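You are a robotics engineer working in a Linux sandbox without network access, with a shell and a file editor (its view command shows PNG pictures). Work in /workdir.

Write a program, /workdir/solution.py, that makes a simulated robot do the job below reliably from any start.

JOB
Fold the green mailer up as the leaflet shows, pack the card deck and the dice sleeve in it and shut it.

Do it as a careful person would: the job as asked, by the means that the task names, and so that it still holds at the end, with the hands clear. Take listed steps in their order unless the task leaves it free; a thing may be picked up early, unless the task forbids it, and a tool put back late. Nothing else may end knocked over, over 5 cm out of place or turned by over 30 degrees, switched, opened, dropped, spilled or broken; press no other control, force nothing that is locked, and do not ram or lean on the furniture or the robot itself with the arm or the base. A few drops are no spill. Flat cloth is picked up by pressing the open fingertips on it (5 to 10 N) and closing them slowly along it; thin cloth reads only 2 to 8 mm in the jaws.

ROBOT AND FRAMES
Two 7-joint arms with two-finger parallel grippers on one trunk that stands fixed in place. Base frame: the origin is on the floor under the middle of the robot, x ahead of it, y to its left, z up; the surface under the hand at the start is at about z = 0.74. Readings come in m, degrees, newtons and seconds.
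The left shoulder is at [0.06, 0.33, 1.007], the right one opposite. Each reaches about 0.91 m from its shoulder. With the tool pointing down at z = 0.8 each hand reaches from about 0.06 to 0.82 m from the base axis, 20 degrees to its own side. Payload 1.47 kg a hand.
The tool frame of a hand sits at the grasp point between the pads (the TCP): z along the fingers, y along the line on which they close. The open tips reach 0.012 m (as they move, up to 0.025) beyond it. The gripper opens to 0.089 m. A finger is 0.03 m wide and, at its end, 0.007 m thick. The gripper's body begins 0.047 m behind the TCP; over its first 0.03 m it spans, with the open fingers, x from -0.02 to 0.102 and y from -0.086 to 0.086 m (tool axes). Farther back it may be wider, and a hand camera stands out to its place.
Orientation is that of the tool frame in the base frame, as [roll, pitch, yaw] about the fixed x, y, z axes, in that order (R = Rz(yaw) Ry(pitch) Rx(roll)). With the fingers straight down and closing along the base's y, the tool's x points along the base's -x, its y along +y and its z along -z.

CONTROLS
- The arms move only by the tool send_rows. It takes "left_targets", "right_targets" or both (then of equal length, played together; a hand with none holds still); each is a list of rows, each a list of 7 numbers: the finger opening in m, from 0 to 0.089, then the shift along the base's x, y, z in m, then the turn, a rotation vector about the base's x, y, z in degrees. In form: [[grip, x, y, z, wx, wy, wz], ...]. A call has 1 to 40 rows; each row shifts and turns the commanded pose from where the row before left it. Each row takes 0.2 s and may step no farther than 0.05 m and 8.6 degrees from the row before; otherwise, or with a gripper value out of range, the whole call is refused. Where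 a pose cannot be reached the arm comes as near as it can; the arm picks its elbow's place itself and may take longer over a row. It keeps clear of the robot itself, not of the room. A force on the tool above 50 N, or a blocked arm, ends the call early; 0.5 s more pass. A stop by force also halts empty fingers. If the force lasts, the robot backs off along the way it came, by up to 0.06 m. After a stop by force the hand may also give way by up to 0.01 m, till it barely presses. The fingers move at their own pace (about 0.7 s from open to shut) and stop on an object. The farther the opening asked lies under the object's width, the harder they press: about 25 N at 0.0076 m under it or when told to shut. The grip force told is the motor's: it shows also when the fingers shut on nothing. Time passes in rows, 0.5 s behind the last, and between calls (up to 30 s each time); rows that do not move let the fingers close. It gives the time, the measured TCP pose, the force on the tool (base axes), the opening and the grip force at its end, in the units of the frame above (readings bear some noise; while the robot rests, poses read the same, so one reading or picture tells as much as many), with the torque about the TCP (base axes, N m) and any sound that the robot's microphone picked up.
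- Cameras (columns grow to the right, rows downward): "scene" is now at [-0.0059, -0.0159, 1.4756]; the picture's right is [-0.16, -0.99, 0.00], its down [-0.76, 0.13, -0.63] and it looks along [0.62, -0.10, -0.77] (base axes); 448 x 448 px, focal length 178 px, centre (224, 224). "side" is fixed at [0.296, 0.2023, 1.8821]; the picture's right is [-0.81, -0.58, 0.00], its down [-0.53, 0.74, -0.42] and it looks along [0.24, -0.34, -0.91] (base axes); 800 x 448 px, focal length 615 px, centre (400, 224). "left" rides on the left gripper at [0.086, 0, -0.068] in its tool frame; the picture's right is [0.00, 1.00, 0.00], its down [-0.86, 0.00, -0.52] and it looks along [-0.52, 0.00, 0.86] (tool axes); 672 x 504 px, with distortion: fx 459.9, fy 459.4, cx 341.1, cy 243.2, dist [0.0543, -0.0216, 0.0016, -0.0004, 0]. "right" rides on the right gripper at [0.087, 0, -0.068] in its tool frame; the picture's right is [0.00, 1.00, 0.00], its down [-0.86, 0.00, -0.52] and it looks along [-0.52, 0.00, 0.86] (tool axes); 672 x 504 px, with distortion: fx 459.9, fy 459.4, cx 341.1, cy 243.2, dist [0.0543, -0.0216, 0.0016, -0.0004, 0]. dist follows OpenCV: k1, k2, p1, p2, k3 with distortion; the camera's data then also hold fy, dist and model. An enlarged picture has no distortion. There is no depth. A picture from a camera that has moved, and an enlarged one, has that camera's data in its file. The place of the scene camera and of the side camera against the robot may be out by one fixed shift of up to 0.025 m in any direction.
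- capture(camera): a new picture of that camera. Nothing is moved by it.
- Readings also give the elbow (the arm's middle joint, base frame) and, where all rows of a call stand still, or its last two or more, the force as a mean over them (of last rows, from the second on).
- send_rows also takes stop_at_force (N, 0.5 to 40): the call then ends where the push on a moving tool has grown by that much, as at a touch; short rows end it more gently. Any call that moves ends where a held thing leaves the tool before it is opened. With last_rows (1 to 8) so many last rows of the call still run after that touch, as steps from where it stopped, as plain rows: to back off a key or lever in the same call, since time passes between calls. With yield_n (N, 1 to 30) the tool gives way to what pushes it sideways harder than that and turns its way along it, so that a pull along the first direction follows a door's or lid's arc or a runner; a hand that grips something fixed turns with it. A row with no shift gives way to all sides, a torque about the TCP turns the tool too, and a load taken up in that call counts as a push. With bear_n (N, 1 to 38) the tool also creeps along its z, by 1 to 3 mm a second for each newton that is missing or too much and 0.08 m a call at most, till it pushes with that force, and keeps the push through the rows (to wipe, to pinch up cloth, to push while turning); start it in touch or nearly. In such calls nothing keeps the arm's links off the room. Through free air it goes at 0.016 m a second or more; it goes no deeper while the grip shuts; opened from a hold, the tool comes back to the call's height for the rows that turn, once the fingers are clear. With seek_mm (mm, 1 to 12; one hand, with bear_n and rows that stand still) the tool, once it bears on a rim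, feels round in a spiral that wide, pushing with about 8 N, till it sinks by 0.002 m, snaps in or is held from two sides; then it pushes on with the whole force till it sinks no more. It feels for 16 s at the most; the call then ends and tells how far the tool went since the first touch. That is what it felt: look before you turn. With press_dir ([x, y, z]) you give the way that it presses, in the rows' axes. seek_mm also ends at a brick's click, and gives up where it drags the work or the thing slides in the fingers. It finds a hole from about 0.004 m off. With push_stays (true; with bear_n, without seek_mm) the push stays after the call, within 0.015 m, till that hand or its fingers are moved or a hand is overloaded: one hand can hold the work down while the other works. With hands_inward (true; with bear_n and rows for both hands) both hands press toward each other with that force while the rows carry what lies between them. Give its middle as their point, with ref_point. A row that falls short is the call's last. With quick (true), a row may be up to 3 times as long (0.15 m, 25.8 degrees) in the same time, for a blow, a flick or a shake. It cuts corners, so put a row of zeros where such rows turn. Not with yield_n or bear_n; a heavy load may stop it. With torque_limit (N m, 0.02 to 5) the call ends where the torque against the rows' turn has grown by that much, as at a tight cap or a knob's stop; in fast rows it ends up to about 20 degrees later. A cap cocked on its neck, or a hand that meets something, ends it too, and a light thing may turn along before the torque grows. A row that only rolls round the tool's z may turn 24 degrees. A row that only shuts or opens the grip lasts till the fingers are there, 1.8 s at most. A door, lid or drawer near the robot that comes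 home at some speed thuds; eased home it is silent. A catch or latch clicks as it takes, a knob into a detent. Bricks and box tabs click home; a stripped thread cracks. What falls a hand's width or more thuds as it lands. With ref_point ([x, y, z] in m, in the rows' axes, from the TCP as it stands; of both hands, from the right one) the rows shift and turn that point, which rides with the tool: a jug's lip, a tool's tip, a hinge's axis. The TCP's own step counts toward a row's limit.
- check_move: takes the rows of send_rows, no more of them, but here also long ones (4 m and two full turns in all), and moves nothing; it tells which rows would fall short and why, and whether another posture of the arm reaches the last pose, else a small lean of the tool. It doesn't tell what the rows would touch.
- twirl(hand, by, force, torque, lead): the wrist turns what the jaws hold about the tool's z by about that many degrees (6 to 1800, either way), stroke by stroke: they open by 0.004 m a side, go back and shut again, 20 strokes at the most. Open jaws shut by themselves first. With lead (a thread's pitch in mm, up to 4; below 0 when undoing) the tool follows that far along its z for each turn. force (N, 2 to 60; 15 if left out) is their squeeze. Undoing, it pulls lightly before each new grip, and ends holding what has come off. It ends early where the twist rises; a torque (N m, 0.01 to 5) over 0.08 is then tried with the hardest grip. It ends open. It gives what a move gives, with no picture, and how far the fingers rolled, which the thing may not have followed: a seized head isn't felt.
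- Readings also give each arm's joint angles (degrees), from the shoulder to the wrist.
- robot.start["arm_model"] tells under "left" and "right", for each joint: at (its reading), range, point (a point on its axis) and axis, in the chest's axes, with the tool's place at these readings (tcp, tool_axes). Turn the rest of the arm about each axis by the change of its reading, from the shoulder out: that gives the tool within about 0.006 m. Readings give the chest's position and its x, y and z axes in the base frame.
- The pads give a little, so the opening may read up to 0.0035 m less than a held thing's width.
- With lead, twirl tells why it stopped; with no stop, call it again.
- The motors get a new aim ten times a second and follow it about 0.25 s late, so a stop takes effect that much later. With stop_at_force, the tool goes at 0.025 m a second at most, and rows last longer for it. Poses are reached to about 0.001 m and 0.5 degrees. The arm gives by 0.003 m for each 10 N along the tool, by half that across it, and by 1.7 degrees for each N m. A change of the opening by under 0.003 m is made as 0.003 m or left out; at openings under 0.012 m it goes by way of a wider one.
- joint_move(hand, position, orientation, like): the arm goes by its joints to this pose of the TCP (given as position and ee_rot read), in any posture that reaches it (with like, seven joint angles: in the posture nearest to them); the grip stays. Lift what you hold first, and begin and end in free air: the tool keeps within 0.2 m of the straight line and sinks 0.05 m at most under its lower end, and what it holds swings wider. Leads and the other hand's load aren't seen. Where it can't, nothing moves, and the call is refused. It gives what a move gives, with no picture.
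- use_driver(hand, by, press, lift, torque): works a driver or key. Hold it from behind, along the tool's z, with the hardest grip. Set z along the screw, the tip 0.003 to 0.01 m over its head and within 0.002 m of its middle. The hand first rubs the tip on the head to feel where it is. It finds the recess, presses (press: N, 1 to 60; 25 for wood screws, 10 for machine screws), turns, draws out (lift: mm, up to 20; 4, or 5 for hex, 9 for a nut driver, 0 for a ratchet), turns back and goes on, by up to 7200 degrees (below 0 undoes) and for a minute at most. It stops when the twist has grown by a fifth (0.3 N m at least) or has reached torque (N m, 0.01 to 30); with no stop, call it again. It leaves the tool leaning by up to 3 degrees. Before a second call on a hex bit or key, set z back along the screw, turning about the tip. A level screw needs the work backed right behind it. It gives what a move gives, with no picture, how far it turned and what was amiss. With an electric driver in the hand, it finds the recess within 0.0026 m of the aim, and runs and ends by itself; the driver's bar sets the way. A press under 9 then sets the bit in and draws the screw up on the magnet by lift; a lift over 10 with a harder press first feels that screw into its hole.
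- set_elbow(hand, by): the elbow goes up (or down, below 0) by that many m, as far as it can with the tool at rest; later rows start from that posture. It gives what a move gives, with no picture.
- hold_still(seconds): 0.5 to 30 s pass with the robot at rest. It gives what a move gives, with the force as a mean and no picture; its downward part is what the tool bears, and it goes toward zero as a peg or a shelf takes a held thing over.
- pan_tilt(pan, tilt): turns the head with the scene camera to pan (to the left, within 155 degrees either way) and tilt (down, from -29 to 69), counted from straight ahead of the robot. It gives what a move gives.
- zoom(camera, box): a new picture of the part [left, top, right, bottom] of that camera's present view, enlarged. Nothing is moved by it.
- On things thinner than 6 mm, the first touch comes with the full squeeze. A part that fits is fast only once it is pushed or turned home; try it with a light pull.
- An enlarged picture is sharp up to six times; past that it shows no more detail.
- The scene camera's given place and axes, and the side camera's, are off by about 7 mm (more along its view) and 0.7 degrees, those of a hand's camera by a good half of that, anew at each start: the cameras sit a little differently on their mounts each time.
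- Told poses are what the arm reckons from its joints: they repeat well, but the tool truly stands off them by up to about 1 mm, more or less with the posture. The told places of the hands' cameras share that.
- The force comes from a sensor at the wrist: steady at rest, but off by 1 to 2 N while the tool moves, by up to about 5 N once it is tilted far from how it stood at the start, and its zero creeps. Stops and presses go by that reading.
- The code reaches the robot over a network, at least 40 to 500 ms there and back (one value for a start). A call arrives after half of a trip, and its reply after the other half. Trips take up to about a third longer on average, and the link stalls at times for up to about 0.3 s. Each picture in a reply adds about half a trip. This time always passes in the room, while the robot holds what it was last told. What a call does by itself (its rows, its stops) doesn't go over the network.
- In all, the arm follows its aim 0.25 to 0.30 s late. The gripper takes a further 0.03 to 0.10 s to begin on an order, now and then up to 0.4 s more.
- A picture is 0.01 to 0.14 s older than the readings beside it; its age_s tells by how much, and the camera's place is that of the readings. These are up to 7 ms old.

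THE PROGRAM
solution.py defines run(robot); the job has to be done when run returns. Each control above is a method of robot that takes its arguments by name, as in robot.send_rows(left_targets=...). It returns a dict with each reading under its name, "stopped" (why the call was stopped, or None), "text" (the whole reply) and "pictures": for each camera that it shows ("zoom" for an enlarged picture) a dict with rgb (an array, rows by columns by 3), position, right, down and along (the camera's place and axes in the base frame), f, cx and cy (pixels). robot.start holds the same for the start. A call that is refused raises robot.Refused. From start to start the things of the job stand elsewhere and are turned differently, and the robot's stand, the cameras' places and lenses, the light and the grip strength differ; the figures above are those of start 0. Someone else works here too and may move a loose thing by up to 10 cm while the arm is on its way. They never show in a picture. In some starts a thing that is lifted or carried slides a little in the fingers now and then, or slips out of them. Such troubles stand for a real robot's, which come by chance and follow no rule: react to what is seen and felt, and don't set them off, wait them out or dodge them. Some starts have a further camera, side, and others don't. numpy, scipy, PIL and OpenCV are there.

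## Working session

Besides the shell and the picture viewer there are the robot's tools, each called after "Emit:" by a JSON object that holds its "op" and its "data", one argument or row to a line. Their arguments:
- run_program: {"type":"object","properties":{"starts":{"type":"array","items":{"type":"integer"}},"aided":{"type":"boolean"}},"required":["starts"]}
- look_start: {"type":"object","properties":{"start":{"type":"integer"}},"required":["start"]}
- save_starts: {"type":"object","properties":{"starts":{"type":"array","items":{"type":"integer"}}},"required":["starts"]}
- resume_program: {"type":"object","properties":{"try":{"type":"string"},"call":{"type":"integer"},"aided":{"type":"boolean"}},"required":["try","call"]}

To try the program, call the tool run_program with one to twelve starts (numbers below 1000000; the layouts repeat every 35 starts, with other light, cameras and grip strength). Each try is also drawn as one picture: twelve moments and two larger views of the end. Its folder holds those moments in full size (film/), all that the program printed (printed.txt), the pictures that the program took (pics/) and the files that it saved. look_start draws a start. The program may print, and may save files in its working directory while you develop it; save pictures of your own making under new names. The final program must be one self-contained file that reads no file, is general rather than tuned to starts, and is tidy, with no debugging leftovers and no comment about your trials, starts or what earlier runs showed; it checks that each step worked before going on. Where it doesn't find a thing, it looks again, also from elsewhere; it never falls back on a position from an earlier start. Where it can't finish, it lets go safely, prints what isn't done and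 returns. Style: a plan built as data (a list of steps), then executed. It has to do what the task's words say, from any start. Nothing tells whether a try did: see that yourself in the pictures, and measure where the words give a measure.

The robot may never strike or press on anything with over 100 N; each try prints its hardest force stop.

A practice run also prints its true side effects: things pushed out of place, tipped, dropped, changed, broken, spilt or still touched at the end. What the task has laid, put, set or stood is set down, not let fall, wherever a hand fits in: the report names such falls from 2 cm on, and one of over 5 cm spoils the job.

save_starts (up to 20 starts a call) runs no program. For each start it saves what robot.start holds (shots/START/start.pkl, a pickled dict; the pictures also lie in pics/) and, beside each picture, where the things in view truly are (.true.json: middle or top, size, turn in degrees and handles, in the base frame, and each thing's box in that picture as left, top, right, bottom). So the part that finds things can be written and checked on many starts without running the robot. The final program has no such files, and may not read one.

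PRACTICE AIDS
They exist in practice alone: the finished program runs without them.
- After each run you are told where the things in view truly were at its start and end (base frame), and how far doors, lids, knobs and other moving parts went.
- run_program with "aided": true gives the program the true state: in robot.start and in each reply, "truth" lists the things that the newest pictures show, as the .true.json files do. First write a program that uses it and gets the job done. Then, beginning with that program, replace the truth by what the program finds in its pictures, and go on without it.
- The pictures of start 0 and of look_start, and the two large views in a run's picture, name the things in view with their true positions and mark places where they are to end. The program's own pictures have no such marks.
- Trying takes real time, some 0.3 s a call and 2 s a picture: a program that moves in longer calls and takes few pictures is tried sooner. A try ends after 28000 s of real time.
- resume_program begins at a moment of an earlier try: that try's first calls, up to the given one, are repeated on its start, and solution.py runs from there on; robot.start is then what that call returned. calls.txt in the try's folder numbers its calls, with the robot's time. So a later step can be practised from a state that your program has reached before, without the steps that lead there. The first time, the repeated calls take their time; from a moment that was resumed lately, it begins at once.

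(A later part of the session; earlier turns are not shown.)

```bash
cd /workdir; cat src/e_steps.py src/f_run.py
```

```text
# ---------------------------------------------------------------- holds on the mailer

def front_grip(mailer, side, height=34, opening=0, inside=0, camera=OUTWARD):
    """The jaws across the front wall, from over its free edge."""
    return mailer.frame("front") @ tool((48, -53.5 - height, inside), (-0.25, 1, 0), camera, opening, side=side)


def side_grip(pose, side, height):
    """The jaws across a side wall, leaning away from the lid."""
    return pose @ tool((88.3, 2, height), (0, 0.14, -1), (0, -1, 0), side=side)


def hold_front(job, side, height=34, then=()):
    """Pinches the standing front wall and sets it upright; `then` are the states to which it is to go."""
    arms, mailer = job.arms, job.mailer
    job.look()
    grips = [front_grip(state, side, height) for state in (mailer, *then)]
    arms.swing(side, front_grip(mailer, side, 120), *grips)
    job.confirm(-side)
    arms.jaws(side, 32)
    arms.go(side, grips[0], step=15, hold=1)
    job.pinch(side, "front")
    job.glide({"front": max(88, mailer.angle["front"])})


def hold_side(job, side):
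    """Pinches a side wall that is locked, or else both its ears, which then keep the other walls square."""
    arms, mailer, pose = job.arms, job.mailer, job.mailer.pose
    arms.swing(side, side_grip(pose, side, 130), side_grip(pose, side, 12))
    job.confirm(-side)
    if not job.locked:
        raise_back(job, -side)
    arms.go(side, side_grip(pose, side, 90), opening=32)
    arms.go(side, side_grip(pose, side, 35 if side in job.locked else 22), step=15, hold=1)
    job.pinch(side, "floor", *((4.5, 9.5) if side in job.locked else (1, 4)))
    mailer.angle.update({("front ear", side): 90, ("back ear", side): 90})
    if not job.locked:
        job.let_go(-side)
        if mailer.angle["front"] < 84:
            arms.go(side, side_grip(pose, side, 2), step=2, hold=2)
            arms.relieve(side, 4)
    mailer.angle["front"] = 90


def raise_back(job, side):
    """Holds the back wall upright by one of its ears."""
    arms, ear = job.arms, ("back ear", side)

    def grip(above):
        return job.mailer.frame(ear) @ tool((117.3, 86.5 + above, 0), (-0.45, -1, 0), (1, 0, 0), side=side)

    arms.swing(side, grip(70), grip(0))
    arms.jaws(side, 24)
    arms.go(side, grip(0), step=15, hold=2)
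    job.pinch(side, ear)
    job.glide({"back": 91}, hold=3)


def carry(job, side, goal):
    """Carries the held mailer just clear of the table, sets it down by feel and lets go."""
    arms, lifted = job.arms, shift(0, 0, 6)
    job.glide(pose=lifted @ job.mailer.pose)
    job.glide(pose=lifted @ goal)
    arms.go(side, shift(0, 0, -24) @ arms.aim[side], step=2, touch=4)
    arms.relieve(side)
    job.mailer.pose = goal
    job.let_go()


def put_at(job, goal, side=LEFT):
    """Brings the mailer to a place by its front wall, unless it stands there."""
    for _ in range(4):
        job.look()
        distance, angle = apart(job.mailer.pose, goal)
        if distance < 25 and angle < 8:
            return
        hold_front(job, side, 40, [Mailer(goal, job.mailer.angle)])
        carry(job, side, goal)
    raise Trouble("the mailer does not stay where it is put")


def bench(job):
    """Where the blank lies clear of the table's edge and of the leaflet."""
    return on_table(np.clip(480, job.edge + 100, job.edge + 160), 0, -90)


# ---------------------------------------------------------------- front wall, back wall and ears

def drag_to_edge(job):
    """Slides the blank with two finger tips until its front wall hangs over the table's edge."""
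    arms, mailer = job.arms, job.mailer

    def tips(pose, height):
        return {s: (tool(apply(pose, (s * 120, 10, height)), (0, s * 0.12, -1), (cosd(35), -s * sind(35), 0)), 0) for s in SIDES}

    for _ in range(6):
        job.edge = table_edge(job.look()) or job.edge
        start, goal = mailer.pose, on_table(job.edge + 76, 0, -90)
        u, v, _ = apply(np.linalg.inv(goal), start[:3, 3])
        distance, angle = apart(start, goal)
        if abs(u) < 30 and abs(v) < 10 and angle < 4:
            return
        count = int(max(distance / 10, angle / 4)) + 2
        way = [tips(between(start, goal, 1.1 * k / count), -6) for k in range(count + 1)]
        for s in SIDES:
            arms.swing(s, tips(start, 140)[s][0], way[0][s][0], way[-1][s][0])
        arms.play([tips(start, 10)], hold=2)
        arms.play(way[:1], step=4)
        arms.play(way[1:] + [tips(between(start, goal, 1.1), 30)])
    raise Trouble("the blank does not slide to the table's edge")


def fold_front(job):
    """One hand holds the blank down; the other lifts the overhanging wall, pinches it and creases it."""
    arms, mailer = job.arms, job.mailer

    def bent():
        return [Mailer(mailer.pose, {"front": a}) for a in (90, 120, 146, 120)] + [Mailer(bench(job), {"front": 88})]

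    if mailer.angle["front"] > 45:
        hold_front(job, LEFT, then=bent())
    else:
        drag_to_edge(job)
        pose = mailer.pose

        def weight(height):
            return pose @ tool((62, 30, height), (-0.25, 0, -1), (1, 0, 0), 89)

        def lifter(v, height):
            return pose @ tool((50, v, height), (-0.25, 0.28, -1), INWARD, 80, across=-40, back=14, side=LEFT)

        arms.swing(RIGHT, weight(120), weight(0))
        job.confirm(LEFT)
        arms.go(RIGHT, weight(25), opening=89)
        arms.go(RIGHT, weight(-2), step=10)
        arms.swing(LEFT, lifter(-135, 150), lifter(-117, 0),
                   *(front_grip(state, LEFT, camera=INWARD) for state in [Mailer(pose, {"front": 72}), *bent()]))
        arms.go(LEFT, lifter(-128, 30), lifter(-128, 0), lifter(-117, 0), opening=80)
        arc = zip(np.linspace(58, 61, 12), np.linspace(6.5, 78, 12))
        arms.go(LEFT, *(lifter(-53.5 - radius * cosd(a), radius * sind(a)) for radius, a in arc), step=5)
        mailer.angle["front"] = 72
        arms.go(LEFT, front_grip(mailer, LEFT, 40, 40, 15, INWARD), opening=40)
        arms.go(LEFT, front_grip(mailer, LEFT, camera=INWARD), opening=24, step=6, hold=2)
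        job.pinch(LEFT, "front")
        arms.back_off(RIGHT, 60)
        arms.go(RIGHT, pose @ tool((260, 60, 220), (-0.4, 0, -1), (1, 0, 0), 89))
    job.glide({"front": 146})
    arms.wait(CREASING)
    job.glide({"front": 88})
    carry(job, LEFT, bench(job))


def fold_back(job):
    """Tips the blank to get a finger under the right back ear, and creases the back wall by that ear."""
    arms, mailer, ear = job.arms, job.mailer, ("back ear", RIGHT)
    put_at(job, bench(job))
    hold_front(job, LEFT)
    job.look()
    pose = mailer.pose
    tipped = pose @ turn((0, 1, 0), -10, (-136, 0, 0))
    seat = tool((102, 78, 0), (-cosd(25), -sind(25), 0), (0, 1, 0))
    grip = Mailer(tipped, {ear: 30}).frame(ear) @ seat
    stages = [{"back": 80, ear: 0}, {"back": 110, ear: -15}, {"back": 146, ear: -35}]
    lowest = apply(grip, [(x, y, finger_reach(60)) for x in (-15.5, 15.5) for y in (-36.5, 36.5)])[:, 2].min()

    def scoop(out, height):
        return shift(*pose[:3, 0] * out + (0, 0, TABLE + 2 + height - lowest)) @ grip

    arms.swing(RIGHT, scoop(60, 130), grip, *(Mailer(pose, stage).frame(ear) @ seat for stage in stages))
    job.glide(pose=tipped)
    arms.go(RIGHT, scoop(45, 0), opening=60)
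    arms.go(RIGHT, scoop(-12, 0), step=10)
    mailer.angle[ear] = 30
    arms.go(RIGHT, grip, opening=24, step=8, hold=2)
    job.pinch(RIGHT, ear)
    job.glide({"back": 20, ear: 35}, pose=pose)
    job.let_go(LEFT)
    arms.go(LEFT, shift(0, 230, 30) @ arms.aim[LEFT])
    for stage in stages:
        job.glide(stage, hold=10 if stage is stages[-1] else 0)
    job.glide({"back": 79, ear: 0})


def fold_ears(job, side):
    """A finger tip sweeps each ear of a side round until it lies almost flat on its wall."""
    arms, mailer = job.arms, job.mailer
    put_at(job, bench(job))
    hold_front(job, -side)
    pose = mailer.pose
    for ear, v_sign, along, camera, way in (
        ("back ear", 1, (-0.7, 0.3, -1), (1, -1.2, 0),
         [(175, 70, 90), (160, 88, 26), (126, 84, 22), (128, 53, 21), (117, 31, 21), (101, 20, 22), (82, 18, 22),
          (67, 24, 22), (57, 33, 22), (62, 14, 24), (62, 8, 100)]),
        ("front ear", -1, (-0.3, 0, -1), (1, 0, 0),
         [(126, 90, 110), (126, 85, 24), (125, 73, 24), (128, 53, 24), (122, 34, 24), (104, 20, 25), (85, 16, 25),
          (67, 23, 25), (57, 33, 25), (62, 14, 24), (62, 8, 100)]),
    ):
        poses = [pose @ tool((u, v_sign * v, z), along, camera, side=side) for u, v, z in way]
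        if v_sign > 0:
            arms.swing(side, shift(0, 0, 60) @ poses[0], *poses)
        arms.go(side, *poses[:3], opening=0)
        arms.go(side, *poses[3:9], step=8, hold=8)
        arms.go(side, *poses[9:])
        mailer.angle[ear, side] = 87
    mailer.angle["back"] = min(66, mailer.angle["back"])


# ---------------------------------------------------------------- side walls

def roll_side(job, side):
    """Sweeps a side flap up and over its ears, squeezes it shut and pushes its tabs into the floor."""
    arms, mailer = job.arms, job.mailer
    if side in job.locked:
        return
    put_at(job, on_table(510, -70 * side, -90 + 22 * side), side)
    hold_side(job, -side)
    job.look()
    require(mailer.angle["back"] > 83, "the back wall has fallen back")
    pose = mailer.pose

    def mark(u, z, lean, opening=0, across=0):
        along = (-sind(lean), 0.14, -cosd(lean))
        return pose @ tool((u, 0, z), along, (0, -1, 0), opening, opening / 2 + across, side=side), opening

    def sweep(*way, **how):
        arms.trace(side, *(mark(*point) for point in way), **how)

    arms.swing(side, *(mark(*point)[0] for point in ((245, 130, 45), (240, 8, 45), (100, 73, 36), (50, 60, 0), (88, 18, 0))))
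    job.glide(pose=pose @ turn((0, 1, 0), -8 * side, (-91 * side, 0, 0)))
    sweep((240, 10, 45), (205, 10, 45), step=15)
    sweep((198, 27, 45), step=8)
    job.glide(pose=pose)
    sweep((180, 50, 45), (155, 66, 42), (125, 74, 38), (100, 73, 36), step=8)
    sweep(*((90.5 - 14 * sind(a), 62.5 + 14 * cosd(a), lean, 0, 7) for a, lean in ((20, 32), (45, 26), (65, 18), (80, 10))), step=3)
    sweep((78, 64, 10, 0, -7), (77, 56, 10, 0, -7), step=3, hold=2)
    sweep((73, 66, 8, 0, -7), (62, 72, 0), step=4)
    sweep(*((62, 72, 0, opening) for opening in range(13, 64, 5)), hold=2)
    sweep((60, 65, 10, 62), (55, 62, 8, 52), step=5, hold=2)
    for point in ((51, 60, 6, 44), (50, 55, 5, 44), (52, 42, 3, 40.5), (61, 31, 1, 31), (70, 25, 0, 22)):
        sweep(point, step=5, hold=2)
        require(arms.push(side) < 13, "the side flap is in the fingers' way")
    sweep((75, 26, 0, 17), (79, 31, 0, 13), (82, 35, 0, 8), step=2, hold=2)
    sweep((88, 37, 0), hold=3)
    mailer.angle.update({(panel, side): 90 for panel in ("outer", "ridge", "inner", "front ear", "back ear")})
    job.pinch(side, "floor", 4.5, 12)
    arms.clicks = 0
    for height in (22, 17, 13, 9, 5):
        if arms.clicks < 2 and arms.push(side) < 36:
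            sweep((88, height, 0), step=2, hold=1)
    arms.relieve(side)
    arms.jaws(side, 20)
    del job.holds[side]
    sweep((78, 90, 0, 20))
    for v in (0, 20, -20):
        for height in (90, 68, 62, 59, 56, 53, 50, 68):
            if arms.clicks < 2:
                arms.go(side, shift(*v * pose[:3, 1]) @ mark(88, height, 0)[0], opening=0, step=3 + 12 * (height > 65), hold=1)
    sweep((88, 110, 0, arms.grip[side]))
    arms.go(side, shift(0, -side * 90, 60) @ arms.aim[side])
    require(arms.clicks, "the tabs did not click into their slots")
    job.locked.add(side)


# ---------------------------------------------------------------- deck and dice

def facing(side, azimuth):
    """A level direction, given by its azimuth for the left hand."""
    return np.array([cosd(azimuth), -side * sind(azimuth), 0])


def hover(job, item):
    """Brings a hand over an item until its camera sees it there; gives the hand, its azimuth and its grip."""
    arms = job.arms
    side = LEFT if item.pose[1, 3] > 0 else RIGHT
    job.stand_by(-side)
    x, y, _ = item.pose[:3, 3] - arms.kinematics[side].points[0]
    in_tray = job.locked and apart(item.pose, job.mailer.pose)[0] < 90
    azimuth = -125 if in_tray else max(math.degrees(math.atan2(-side * y, x)), 10) - 60
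    for attempt in range(5):
        azimuth = wrap(-side * yaw_of(item.pose), 180, azimuth - 90)
        grip = reachable_grip(job, side, item, azimuth, 0.11 if in_tray else 0)
        above = shift(0, 0, 110) @ grip
        distance, angle = apart(arms.aim[side], above)
        if attempt and distance < 8 and angle < 6:
            return side, azimuth, grip
        if attempt == 0 or angle > 30:
            arms.swing(side, above, grip)
        arms.go(side, above, opening=min(89, item.width + (14 if in_tray else 40)), hold=2)
        item.seen = locate_item(item, [job.eyes.view(NAME[side])], around(item.pose, 120, 5))
        if not item.seen:
            break
    return None


def find(job, item):
    """Looks for an item where it was last, then all over the table, and ends with a hand over it."""
    approach = item.seen and hover(job, item)
    for views, area in () if approach else job.vantages():
        approach = locate_item(item, views, area, close=False) and hover(job, item)
        if approach:
            break
    require(approach, f"the {item.name} is not to be found")
    return approach


def take(job, side, item, grip):
    """Takes an item across its width and lifts it; gives the hand's pose on the item."""
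    arms = job.arms
    arms.go(side, shift(0, 0, 110) @ grip, shift(0, 0, 30) @ grip)
    arms.go(side, grip, step=5, hold=1, touch=10)
    require(apart(arms.pose(side), grip)[0] < 6, f"the fingers came down on the {item.name}")
    arms.go(side, grip)
    job.pinch(side, item, item.width - 7, item.width + 5, item.width - 10)
    item.way_back = [shift(0, 0, 40) @ grip]
    arms.go(side, *item.way_back, step=15)
    require(arms.opening(side) > item.width - 8, f"the {item.name} slipped out")
    return np.linalg.inv(item.pose) @ grip


def reachable_grip(job, side, item, azimuth, lean):
    """The most upright grip on an item that the arm reaches; `lean` keeps the hand off the open lid."""
    ahead = facing(side, azimuth)
    across = np.cross(DOWN, ahead)
    place = item.pose[:3, 3] + ahead * (12 if item is job.deck else 0)
    out = unit((place - job.arms.kinematics[side].points[0]) * (1, 1, 0))
    for pitch, roll in ((0, 0), (10, 0), (15, 5), (25, 10), (35, 13)):
        along = DOWN + ahead * np.sign(ahead @ out) * sind(pitch) + across * np.sign(across @ out) * sind(roll)
        height = max(6, 2 + 15 * sind(pitch) + (item.width / 2 + 14) * sind(roll))
        grip = tool(place + (0, 0, height), along + (lean, 0, 0), ahead, item.width)
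        if job.arms.kinematics[side].posture([shift(0, 0, 110) @ grip, grip])[1] > 10:
            return grip
    raise Trouble(f"the {item.name} is out of reach")


def swivel(side, start, azimuth, goal, goal_azimuth):
    """Poses from start to goal that turn the wrist the way that keeps it within its range."""
    twist = -side * (goal_azimuth - azimuth)
    count = 1 + int(abs(twist) / 45)
    untwisted = pose_of(turn((0, 0, 1), -twist)[:3, :3] @ goal[:3, :3], goal[:3, 3])
    poses = [between(start, untwisted, k / count) for k in range(1, count + 1)]
    return [turn((0, 0, 1), twist * k / count, pose[:3, 3]) @ pose for k, pose in enumerate(poses, 1)]


def bring(job, side, item, *way):
    """Carries the held item along a way, by which it can also be brought back."""
    item.way_back = [*way[::-1], *item.way_back]
    job.arms.go(side, *way, hold=1)
    require(job.arms.opening(side) > item.width - 8, f"the {item.name} slipped out")


def set_down(job, side, item, goal):
    """Lowers the held item until it rests, and lets go."""
    arms = job.arms
    arms.go(side, shift(0, 0, -2) @ goal, step=5, hold=1, touch=7)
    require(arms.pose(side)[2, 3] < goal[2, 3] + 18, f"something is in the way of the {item.name}")
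    arms.jaws(side, item.width + 8)
    del job.holds[side]
    arms.go(side, shift(0, 0, 70) @ arms.aim[side], step=15)


def clear_away(job, item):
    """Puts an item aside where the blank will not sweep it along."""
    side, _, grip = find(job, item)
    if abs(item.pose[1, 3]) > 390:
        return
    hold = take(job, side, item, grip)
    place = on_table(max(470, job.edge + 110), -410 * side, yaw_of(item.pose), 0)
    bring(job, side, item, shift(0, 0, 40) @ place @ hold)
    set_down(job, side, item, place @ hold)
    item.pose = place


def packed(job, item):
    """Whether an item is seen to lie in the tray, clear of where the wings and the tuck will go."""
    views, tray, before = job.look(), job.mailer.pose, item.pose
    finds = []
    for level in (CARD,) if item is job.deck else (CARD, CARD + job.deck.height):
        item.pose = on_table(0, 0, 0, level)
        if locate_item(item, views, around(tray, 70, 4)):
            finds.append((fit(item, views), item.pose))
    item.pose = max(finds, key=lambda find: find[0])[1] if finds else before
    u, v, _ = apply(np.linalg.inv(tray) @ item.pose, item.faces["top"]).T
    return bool(finds) and abs(u).max() < 66 and -48 < v.min() and v.max() < 57


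def pack(job, item):
    """Lays the deck on the floor of the tray, or the dice across the deck."""
    put_at(job, HOME)
    if packed(job, item):
        return
    arms, pose = job.arms, job.mailer.pose
    side, azimuth, grip = find(job, item)
    hold = take(job, side, item, grip)
    if item is job.deck:
        goal, goal_azimuth = pose @ tool((0, -9, 6.75), DOWN, (0, -1, 0), item.width), -180
    else:
        goal, goal_azimuth = pose @ tool((0, -14, 26.5), (0, 0.11, -1), (-1, 0, 0), item.width, side=side), -90
    goal = shift(0, 0, hold[2, 3] + finger_reach(item.width) * hold[2, 2] - 6) @ goal
    lift = shift(0, 0, 75 if item is job.deck else 55)
    forward = shift(*-20 * pose[:3, 1])
    beside = shift(*side * 270 * pose[:3, 0]) @ forward @ lift @ turn((0, 0, 1), -side * 30, goal[:3, 3]) @ goal
    raised = shift(0, 0, 75) @ grip
    bring(job, side, item, raised, *swivel(side, raised, azimuth, beside, goal_azimuth + 30 - side * (yaw_of(pose) + 90)))
    job.confirm(-side)
    bring(job, side, item, forward @ lift @ goal, lift @ goal)
    set_down(job, side, item, goal)
    arms.go(side, shift(0, 0, 40) @ forward @ forward @ arms.aim[side])
    require(packed(job, item), f"the {item.name} does not lie in the tray")


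# ---------------------------------------------------------------- the lid

def wing_mark(pose, side, u, v, opening=0, z=98):
    """The hand from the side, the upper corner of its front finger's tip at (u, v, z)."""
    camera = unit((1, 0, -1))
    return pose @ tool((u, v, z) + 15.5 * camera, (-1, 0, -1), camera, opening, opening / 2, side=side), opening


def squeeze_wing(job, side):
    """Sweeps a wing forward and squeezes it flat on the lid, so that it springs back to a right angle."""
    arms, pose = job.arms, job.mailer.pose

    def sweep(*way, **how):
        arms.trace(side, *(wing_mark(pose, side, *point) for point in way), **how)

    arms.swing(side, *(wing_mark(pose, side, *point)[0] for point in ((170, 85, 0, 150), (115, 72), (55, 53))))
    sweep((150, 80), (115, 76), hold=1)
    sweep((115, 62), (111, 46), (100, 33), (90, 27), step=5)
    sweep((90, 27, 34), hold=3)
    sweep((78, 24, 34), (66, 27, 31), step=5, hold=1)
    sweep((56, 36, 22), (53, 44, 13), (53, 52.5), step=4, hold=10)
    job.pinch(side, "lid", 3.5, 10)
    job.mailer.angle["wing", side] = 172


def release_wing(job, side):
    pose = job.mailer.pose
    job.arms.trace(side, wing_mark(pose, side, 55, 27, 32), step=8)
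    job.arms.trace(side, wing_mark(pose, side, 125, 27, 32, 115), step=15)
    del job.holds[side]
    job.mailer.angle["wing", side] = 97


def fold_tuck(job):
    """The left hand sweeps the tuck forward and down while the right one holds the lid."""
    arms, pose = job.arms, job.mailer.pose

    def mark(ahead, above, opening=0):
        return pose @ tool((-15, 53.5 - ahead, 166 + above), (0.1, 0, -1), (-1, 0, 0), opening, -opening / 2), opening

    def sweep(*way, **how):
        arms.trace(LEFT, *(mark(*point) for point in way), **how)

    arms.swing(LEFT, mark(-30, 80)[0], mark(30, -30, 34)[0])
    sweep((-24, 35), hold=1)
    sweep((-8, 35), (10, 31), (24, 19), (30, 8), step=5)
    sweep((30, 8, 37), hold=3)
    sweep((33, -5, 37), (29, -18, 33), step=5, hold=1)
    sweep((24, -23, 28), step=4, hold=4)
    sweep((30, -20, 34), (30, 45, 34), step=10)
    job.mailer.angle["tuck"] = 70


def fold_flaps(job):
    in_sight = job.mailer.angle["wing", RIGHT] < 30
    if in_sight:
        pack(job, job.dice)
    put_at(job, HOME)
    hold_front(job, LEFT, 46)
    require(not in_sight or packed(job, job.dice), "the dice sleeve has shifted")
    squeeze_wing(job, RIGHT)
    job.let_go(LEFT)
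    job.arms.go(LEFT, shift(-40, 80, 40) @ job.arms.aim[LEFT])
    fold_tuck(job)
    squeeze_wing(job, LEFT)
    for side in SIDES:
        release_wing(job, side)


def shut_lid(job):
    """The right hand steadies the tray; the left one, astride the lid's edge, steers the tuck in."""
    arms, mailer = job.arms, job.mailer
    if mailer.angle["lid"] > 66:
        return
    job.look()
    pose = mailer.pose

    def lid(angle):
        return pose @ turn((1, 0, 0), angle, (0, 53.5, 62))

    def weight(height):
        camera = np.array([cosd(18), 0, -sind(18)])
        return pose @ tool((87.5, -10, height) + 15.5 * camera, (-sind(18), 0, -cosd(18)), camera, 50)

    def astride(angle, corner=66):
        lean = lerp(8, 56, angle / 70)
        depth = 28 * cosd(corner - lean)
        opening = 28 * sind(corner - lean) + depth * sind(lean) / cosd(lean) + 2
        at = (-10, 54.5, 166 - depth / cosd(lean))
        return lid(angle) @ tool(at, (0, -sind(lean), -cosd(lean)), (-1, 0, 0), opening, opening / 2), opening

    def presser(angle):
        at = apply(np.linalg.inv(pose) @ lid(angle), (-10, 54.5, 117))
        return pose @ tool(at, DOWN, (-1, 0, 0), 72, 36)

    arms.swing(RIGHT, weight(120), weight(58))
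    job.confirm(LEFT)
    arms.go(RIGHT, weight(70), opening=50, step=15)
    arms.go(RIGHT, weight(58), step=3, hold=1)
    angles = np.linspace(max(mailer.angle["lid"], 0), 70, 21)
    first, opening = astride(angles[0])
    arms.swing(LEFT, first @ shift(0, 0, -50), first, astride(70)[0], presser(90))
    arms.go(LEFT, first @ shift(0, 0, -25), opening=opening + 16)
    arms.go(LEFT, first, step=5)
    arms.jaws(LEFT, opening)
    arms.trace(LEFT, *(astride(a) for a in angles[1:]), hold=2)
    arms.trace(LEFT, (between(arms.aim[LEFT], presser(70), 0.5), 59), (presser(70), 72), hold=1)
    arms.go(LEFT, *(presser(a) for a in (78, 85, 90, 95)), step=3, hold=50)
    mailer.angle.update({"lid": 90, "tuck": 90})
    arms.go(RIGHT, weight(66), step=2)
    arms.back_off(RIGHT, 80)
    arms.go(LEFT, shift(0, 0, 10) @ arms.aim[LEFT], step=2)
    arms.back_off(LEFT, 50)


def press_lid(job):
    """Presses the lid's front edge home if it has sprung back."""
    arms = job.arms
    if job.mailer.angle["lid"] >= 88:
        return
    job.stand_by(RIGHT)

    def tip(height):
        return job.mailer.pose @ tool((0, -38, height), DOWN, (-1, 0, 0))

    arms.swing(LEFT, tip(120), tip(55))
    arms.go(LEFT, tip(100), opening=0, hold=2)
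    arms.go(LEFT, tip(54), step=3, hold=1, touch=22)
    arms.wait(15)
    arms.go(LEFT, tip(68), step=2)
    arms.go(LEFT, tip(120))
    job.mailer.angle.update({"lid": 90, "tuck": 90})



# ---------------------------------------------------------------- the plan

def plan(job):
    """The steps in their order: (what it does, action, its arguments, the angles that creases must then have)."""
    def ears(side):
        return {("front ear", side): (70, 112), ("back ear", side): (70, 112)}

    return [
        ("find the blank", survey, (), {}),
        ("put the card deck aside", clear_away, (job.deck,), {}),
        ("put the dice sleeve aside", clear_away, (job.dice,), {}),
        ("slide the blank to the table's edge", drag_to_edge, (), {}),
        ("calibrate the hand cameras", calibrate, (), {}),
        ("fold up the front wall", fold_front, (), {"front": (82, 100)}),
        ("fold up the back wall", fold_back, (), {"back": (60, 105)}),
        ("fold in the right ears", fold_ears, (RIGHT,), ears(RIGHT)),
        ("fold in the left ears", fold_ears, (LEFT,), ears(LEFT)),
        ("roll in the right side wall", roll_side, (RIGHT,), {("outer", RIGHT): (84, 96)}),
        ("roll in the left side wall", roll_side, (LEFT,), {("outer", LEFT): (84, 96)}),
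        ("pack the card deck", pack, (job.deck,), {}),
        ("pack the dice sleeve", pack, (job.dice,), {}),
        ("fold the wings and the tuck", fold_flaps, (),
         {"tuck": (55, 110), ("wing", LEFT): (86, 125), ("wing", RIGHT): (86, 125)}),
        ("shut the lid", shut_lid, (), {"lid": (66, 96)}),
        ("press the lid home", press_lid, (), {"lid": (88, 96)}),
    ]


def carry_out(job, action, arguments, angles, again):
    """Does one step and checks it; a step that is done again starts from a new look."""
    if again:
        job.stand_clear()
        if action is not survey:
            job.look(*angles)
    action(job, *arguments)
    job.let_go()
    if angles:
        job.look(*angles)
    for crease, (least, most) in angles.items():
        require(least <= job.mailer.angle[crease] <= most, f"a crease stands at {job.mailer.angle[crease]:.0f} degrees")


def run(robot):
    job = Job(robot)
    steps, failures = plan(job), 0
    while steps and failures < 4:
        name, *step = steps[0]
        try:
            carry_out(job, *step, again=failures > 0)
            steps, failures = steps[1:], 0
        except (Trouble, robot.Refused) as trouble:
            print(f"Could not {name}: {trouble}")
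            failures += 1
    try:
        job.stand_clear()
    except (Trouble, robot.Refused) as trouble:
        print(f"Could not take the hands clear: {trouble}")
    print("Not done: " + "; ".join(step[0] for step in steps) if steps else "The mailer is folded, packed and shut.")
```

```bash
cd /workdir; ls; ls dev; cat dev/mk.sh dev/res.sh dev/last.sh; cat /tmp/it.py
```

```text
dev
pics
runs
shots
solution.py
src
start0
core.py
dbg.py
dry.py
e1.py
geo.py
grid.py
last.sh
lib0.py
many.sh
mk.sh
opt_ear.py
py
replay.py
res.sh
s17.py
sheet.py
st.py
sub.py
tv.py
vis.py
vw.py
x_watch.py
#!/bin/bash
# mk.sh = clean program; mk.sh d [extra files] = with the debug shim
cd /workdir; cat src/?_*.py > solution.py
if [ "$1" = d ]; then shift; cat dev/s17.py dev/dbg.py "$@" >> solution.py; fi
#!/bin/bash
# res.sh RUN STEP [extra]: debug build that resumes at that step; prints the call
cd /workdir; f=$(ls runs/$1*/state$(printf %02d $2)_*.pkl | sort -t_ -k3 -n | head -1)
echo "_RES=($2,_p.loads(_64.b64decode('$(base64 -w0 $f)')))" > /tmp/res.py; dev/mk.sh d /tmp/res.py $3; echo $f
#!/bin/bash
# last.sh [run glob, default last] [keep regex] [tail]: log with call numbers
python3 - "$@" <<'PY'
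import sys,glob,re
a=sys.argv[1:]+['','','200'][len(sys.argv)-1:]
for d in (sorted(glob.glob('/workdir/runs/'+a[0]+'*')) if a[0] else sorted(glob.glob('/workdir/runs/*'))[-1:]):
    C=[(int(l.split()[0]),float(l.split()[1])) for l in open(d+'/calls.txt') if l[0].isdigit() and 'capture' not in l and 'zoom' not in l]
    out=[]
    for l in open(d+'/log.txt'):
        m=re.search(r' t=([\d.]+)',l)
        if m and C: l=l.replace(m[0],' #%d'%min(C,key=lambda c:abs(c[1]-float(m[1])))[0],1)
        if re.search(a[1],l): out.append(re.sub(' +',' ',l).replace('[ ','[').rstrip()[:220])
    print('==',d[14:]); print('\n'.join(out[-int(a[2]):])); p=open(d+'/printed.txt').read()[-300:].strip()
    if p: print(p)
PY
import sys,glob,pickle,json,numpy as np,cv2; sys.path[:0]=['/workdir','/workdir/dev']
import solution as S
from solution import *
rows=[]
for f in sorted(glob.glob('/workdir/runs/04[348]*/view*.pkl')):
    d=pickle.load(open(f,'rb'))
    if d['cam']!='scene' and 'hover' not in d['where']: continue
    d['pic']['rgb']=cv2.imdecode(d['jpg'],1); V=View(d['cam'],d['pic'],d['mounts'])
    for it in (Item("card deck","purple","purple",91,59,19),Item("dice sleeve","red","pale",104,26,22)):
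        t=[t for t in d['truth'] or [] if t['name']==it.name]
        if not t or abs(t[0]['centre'][1])<.05: continue
        c=np.array(t[0]['centre'])*1000
        if d['cam']!='scene' and np.linalg.norm(V.pose()[:2,3]-c[:2])>130: continue
        p,s=search(it,[V],*around(on_table(c[0],c[1],0),45,5),np.arange(0,180,6))[0]
        px=V.project(apply(p,np.array([[(x*it.length,y*it.width,it.height) for x in np.linspace(-.35,.35,15)] for y in np.linspace(-.3,.3,5)])))
        rgb=cv2.GaussianBlur(d['pic']['rgb'].astype(np.float32),(0,0),.7); L=np.log(rgb+4)
        rows.append((d['cam']=='scene',it.name[:4],s,V.sample('red' if it.name[0]=='d' else 'purple',px).mean(),np.median(V.sample((L[...,0]-L[...,1]).copy(),px)),np.median(V.sample((L[...,1]-L[...,2]).copy(),px))))
for sc in (True,False):
    for n in('card','dice'):
        R=np.array([r[2:] for r in rows if r[0]==sc and r[1]==n]); print('scene' if sc else 'hand',n,len(R),'score/share/warm/yellow pct0,10,50,100:',[np.percentile(R[:,k],[0,10,50,100]).round(2).tolist() for k in range(4)])
```

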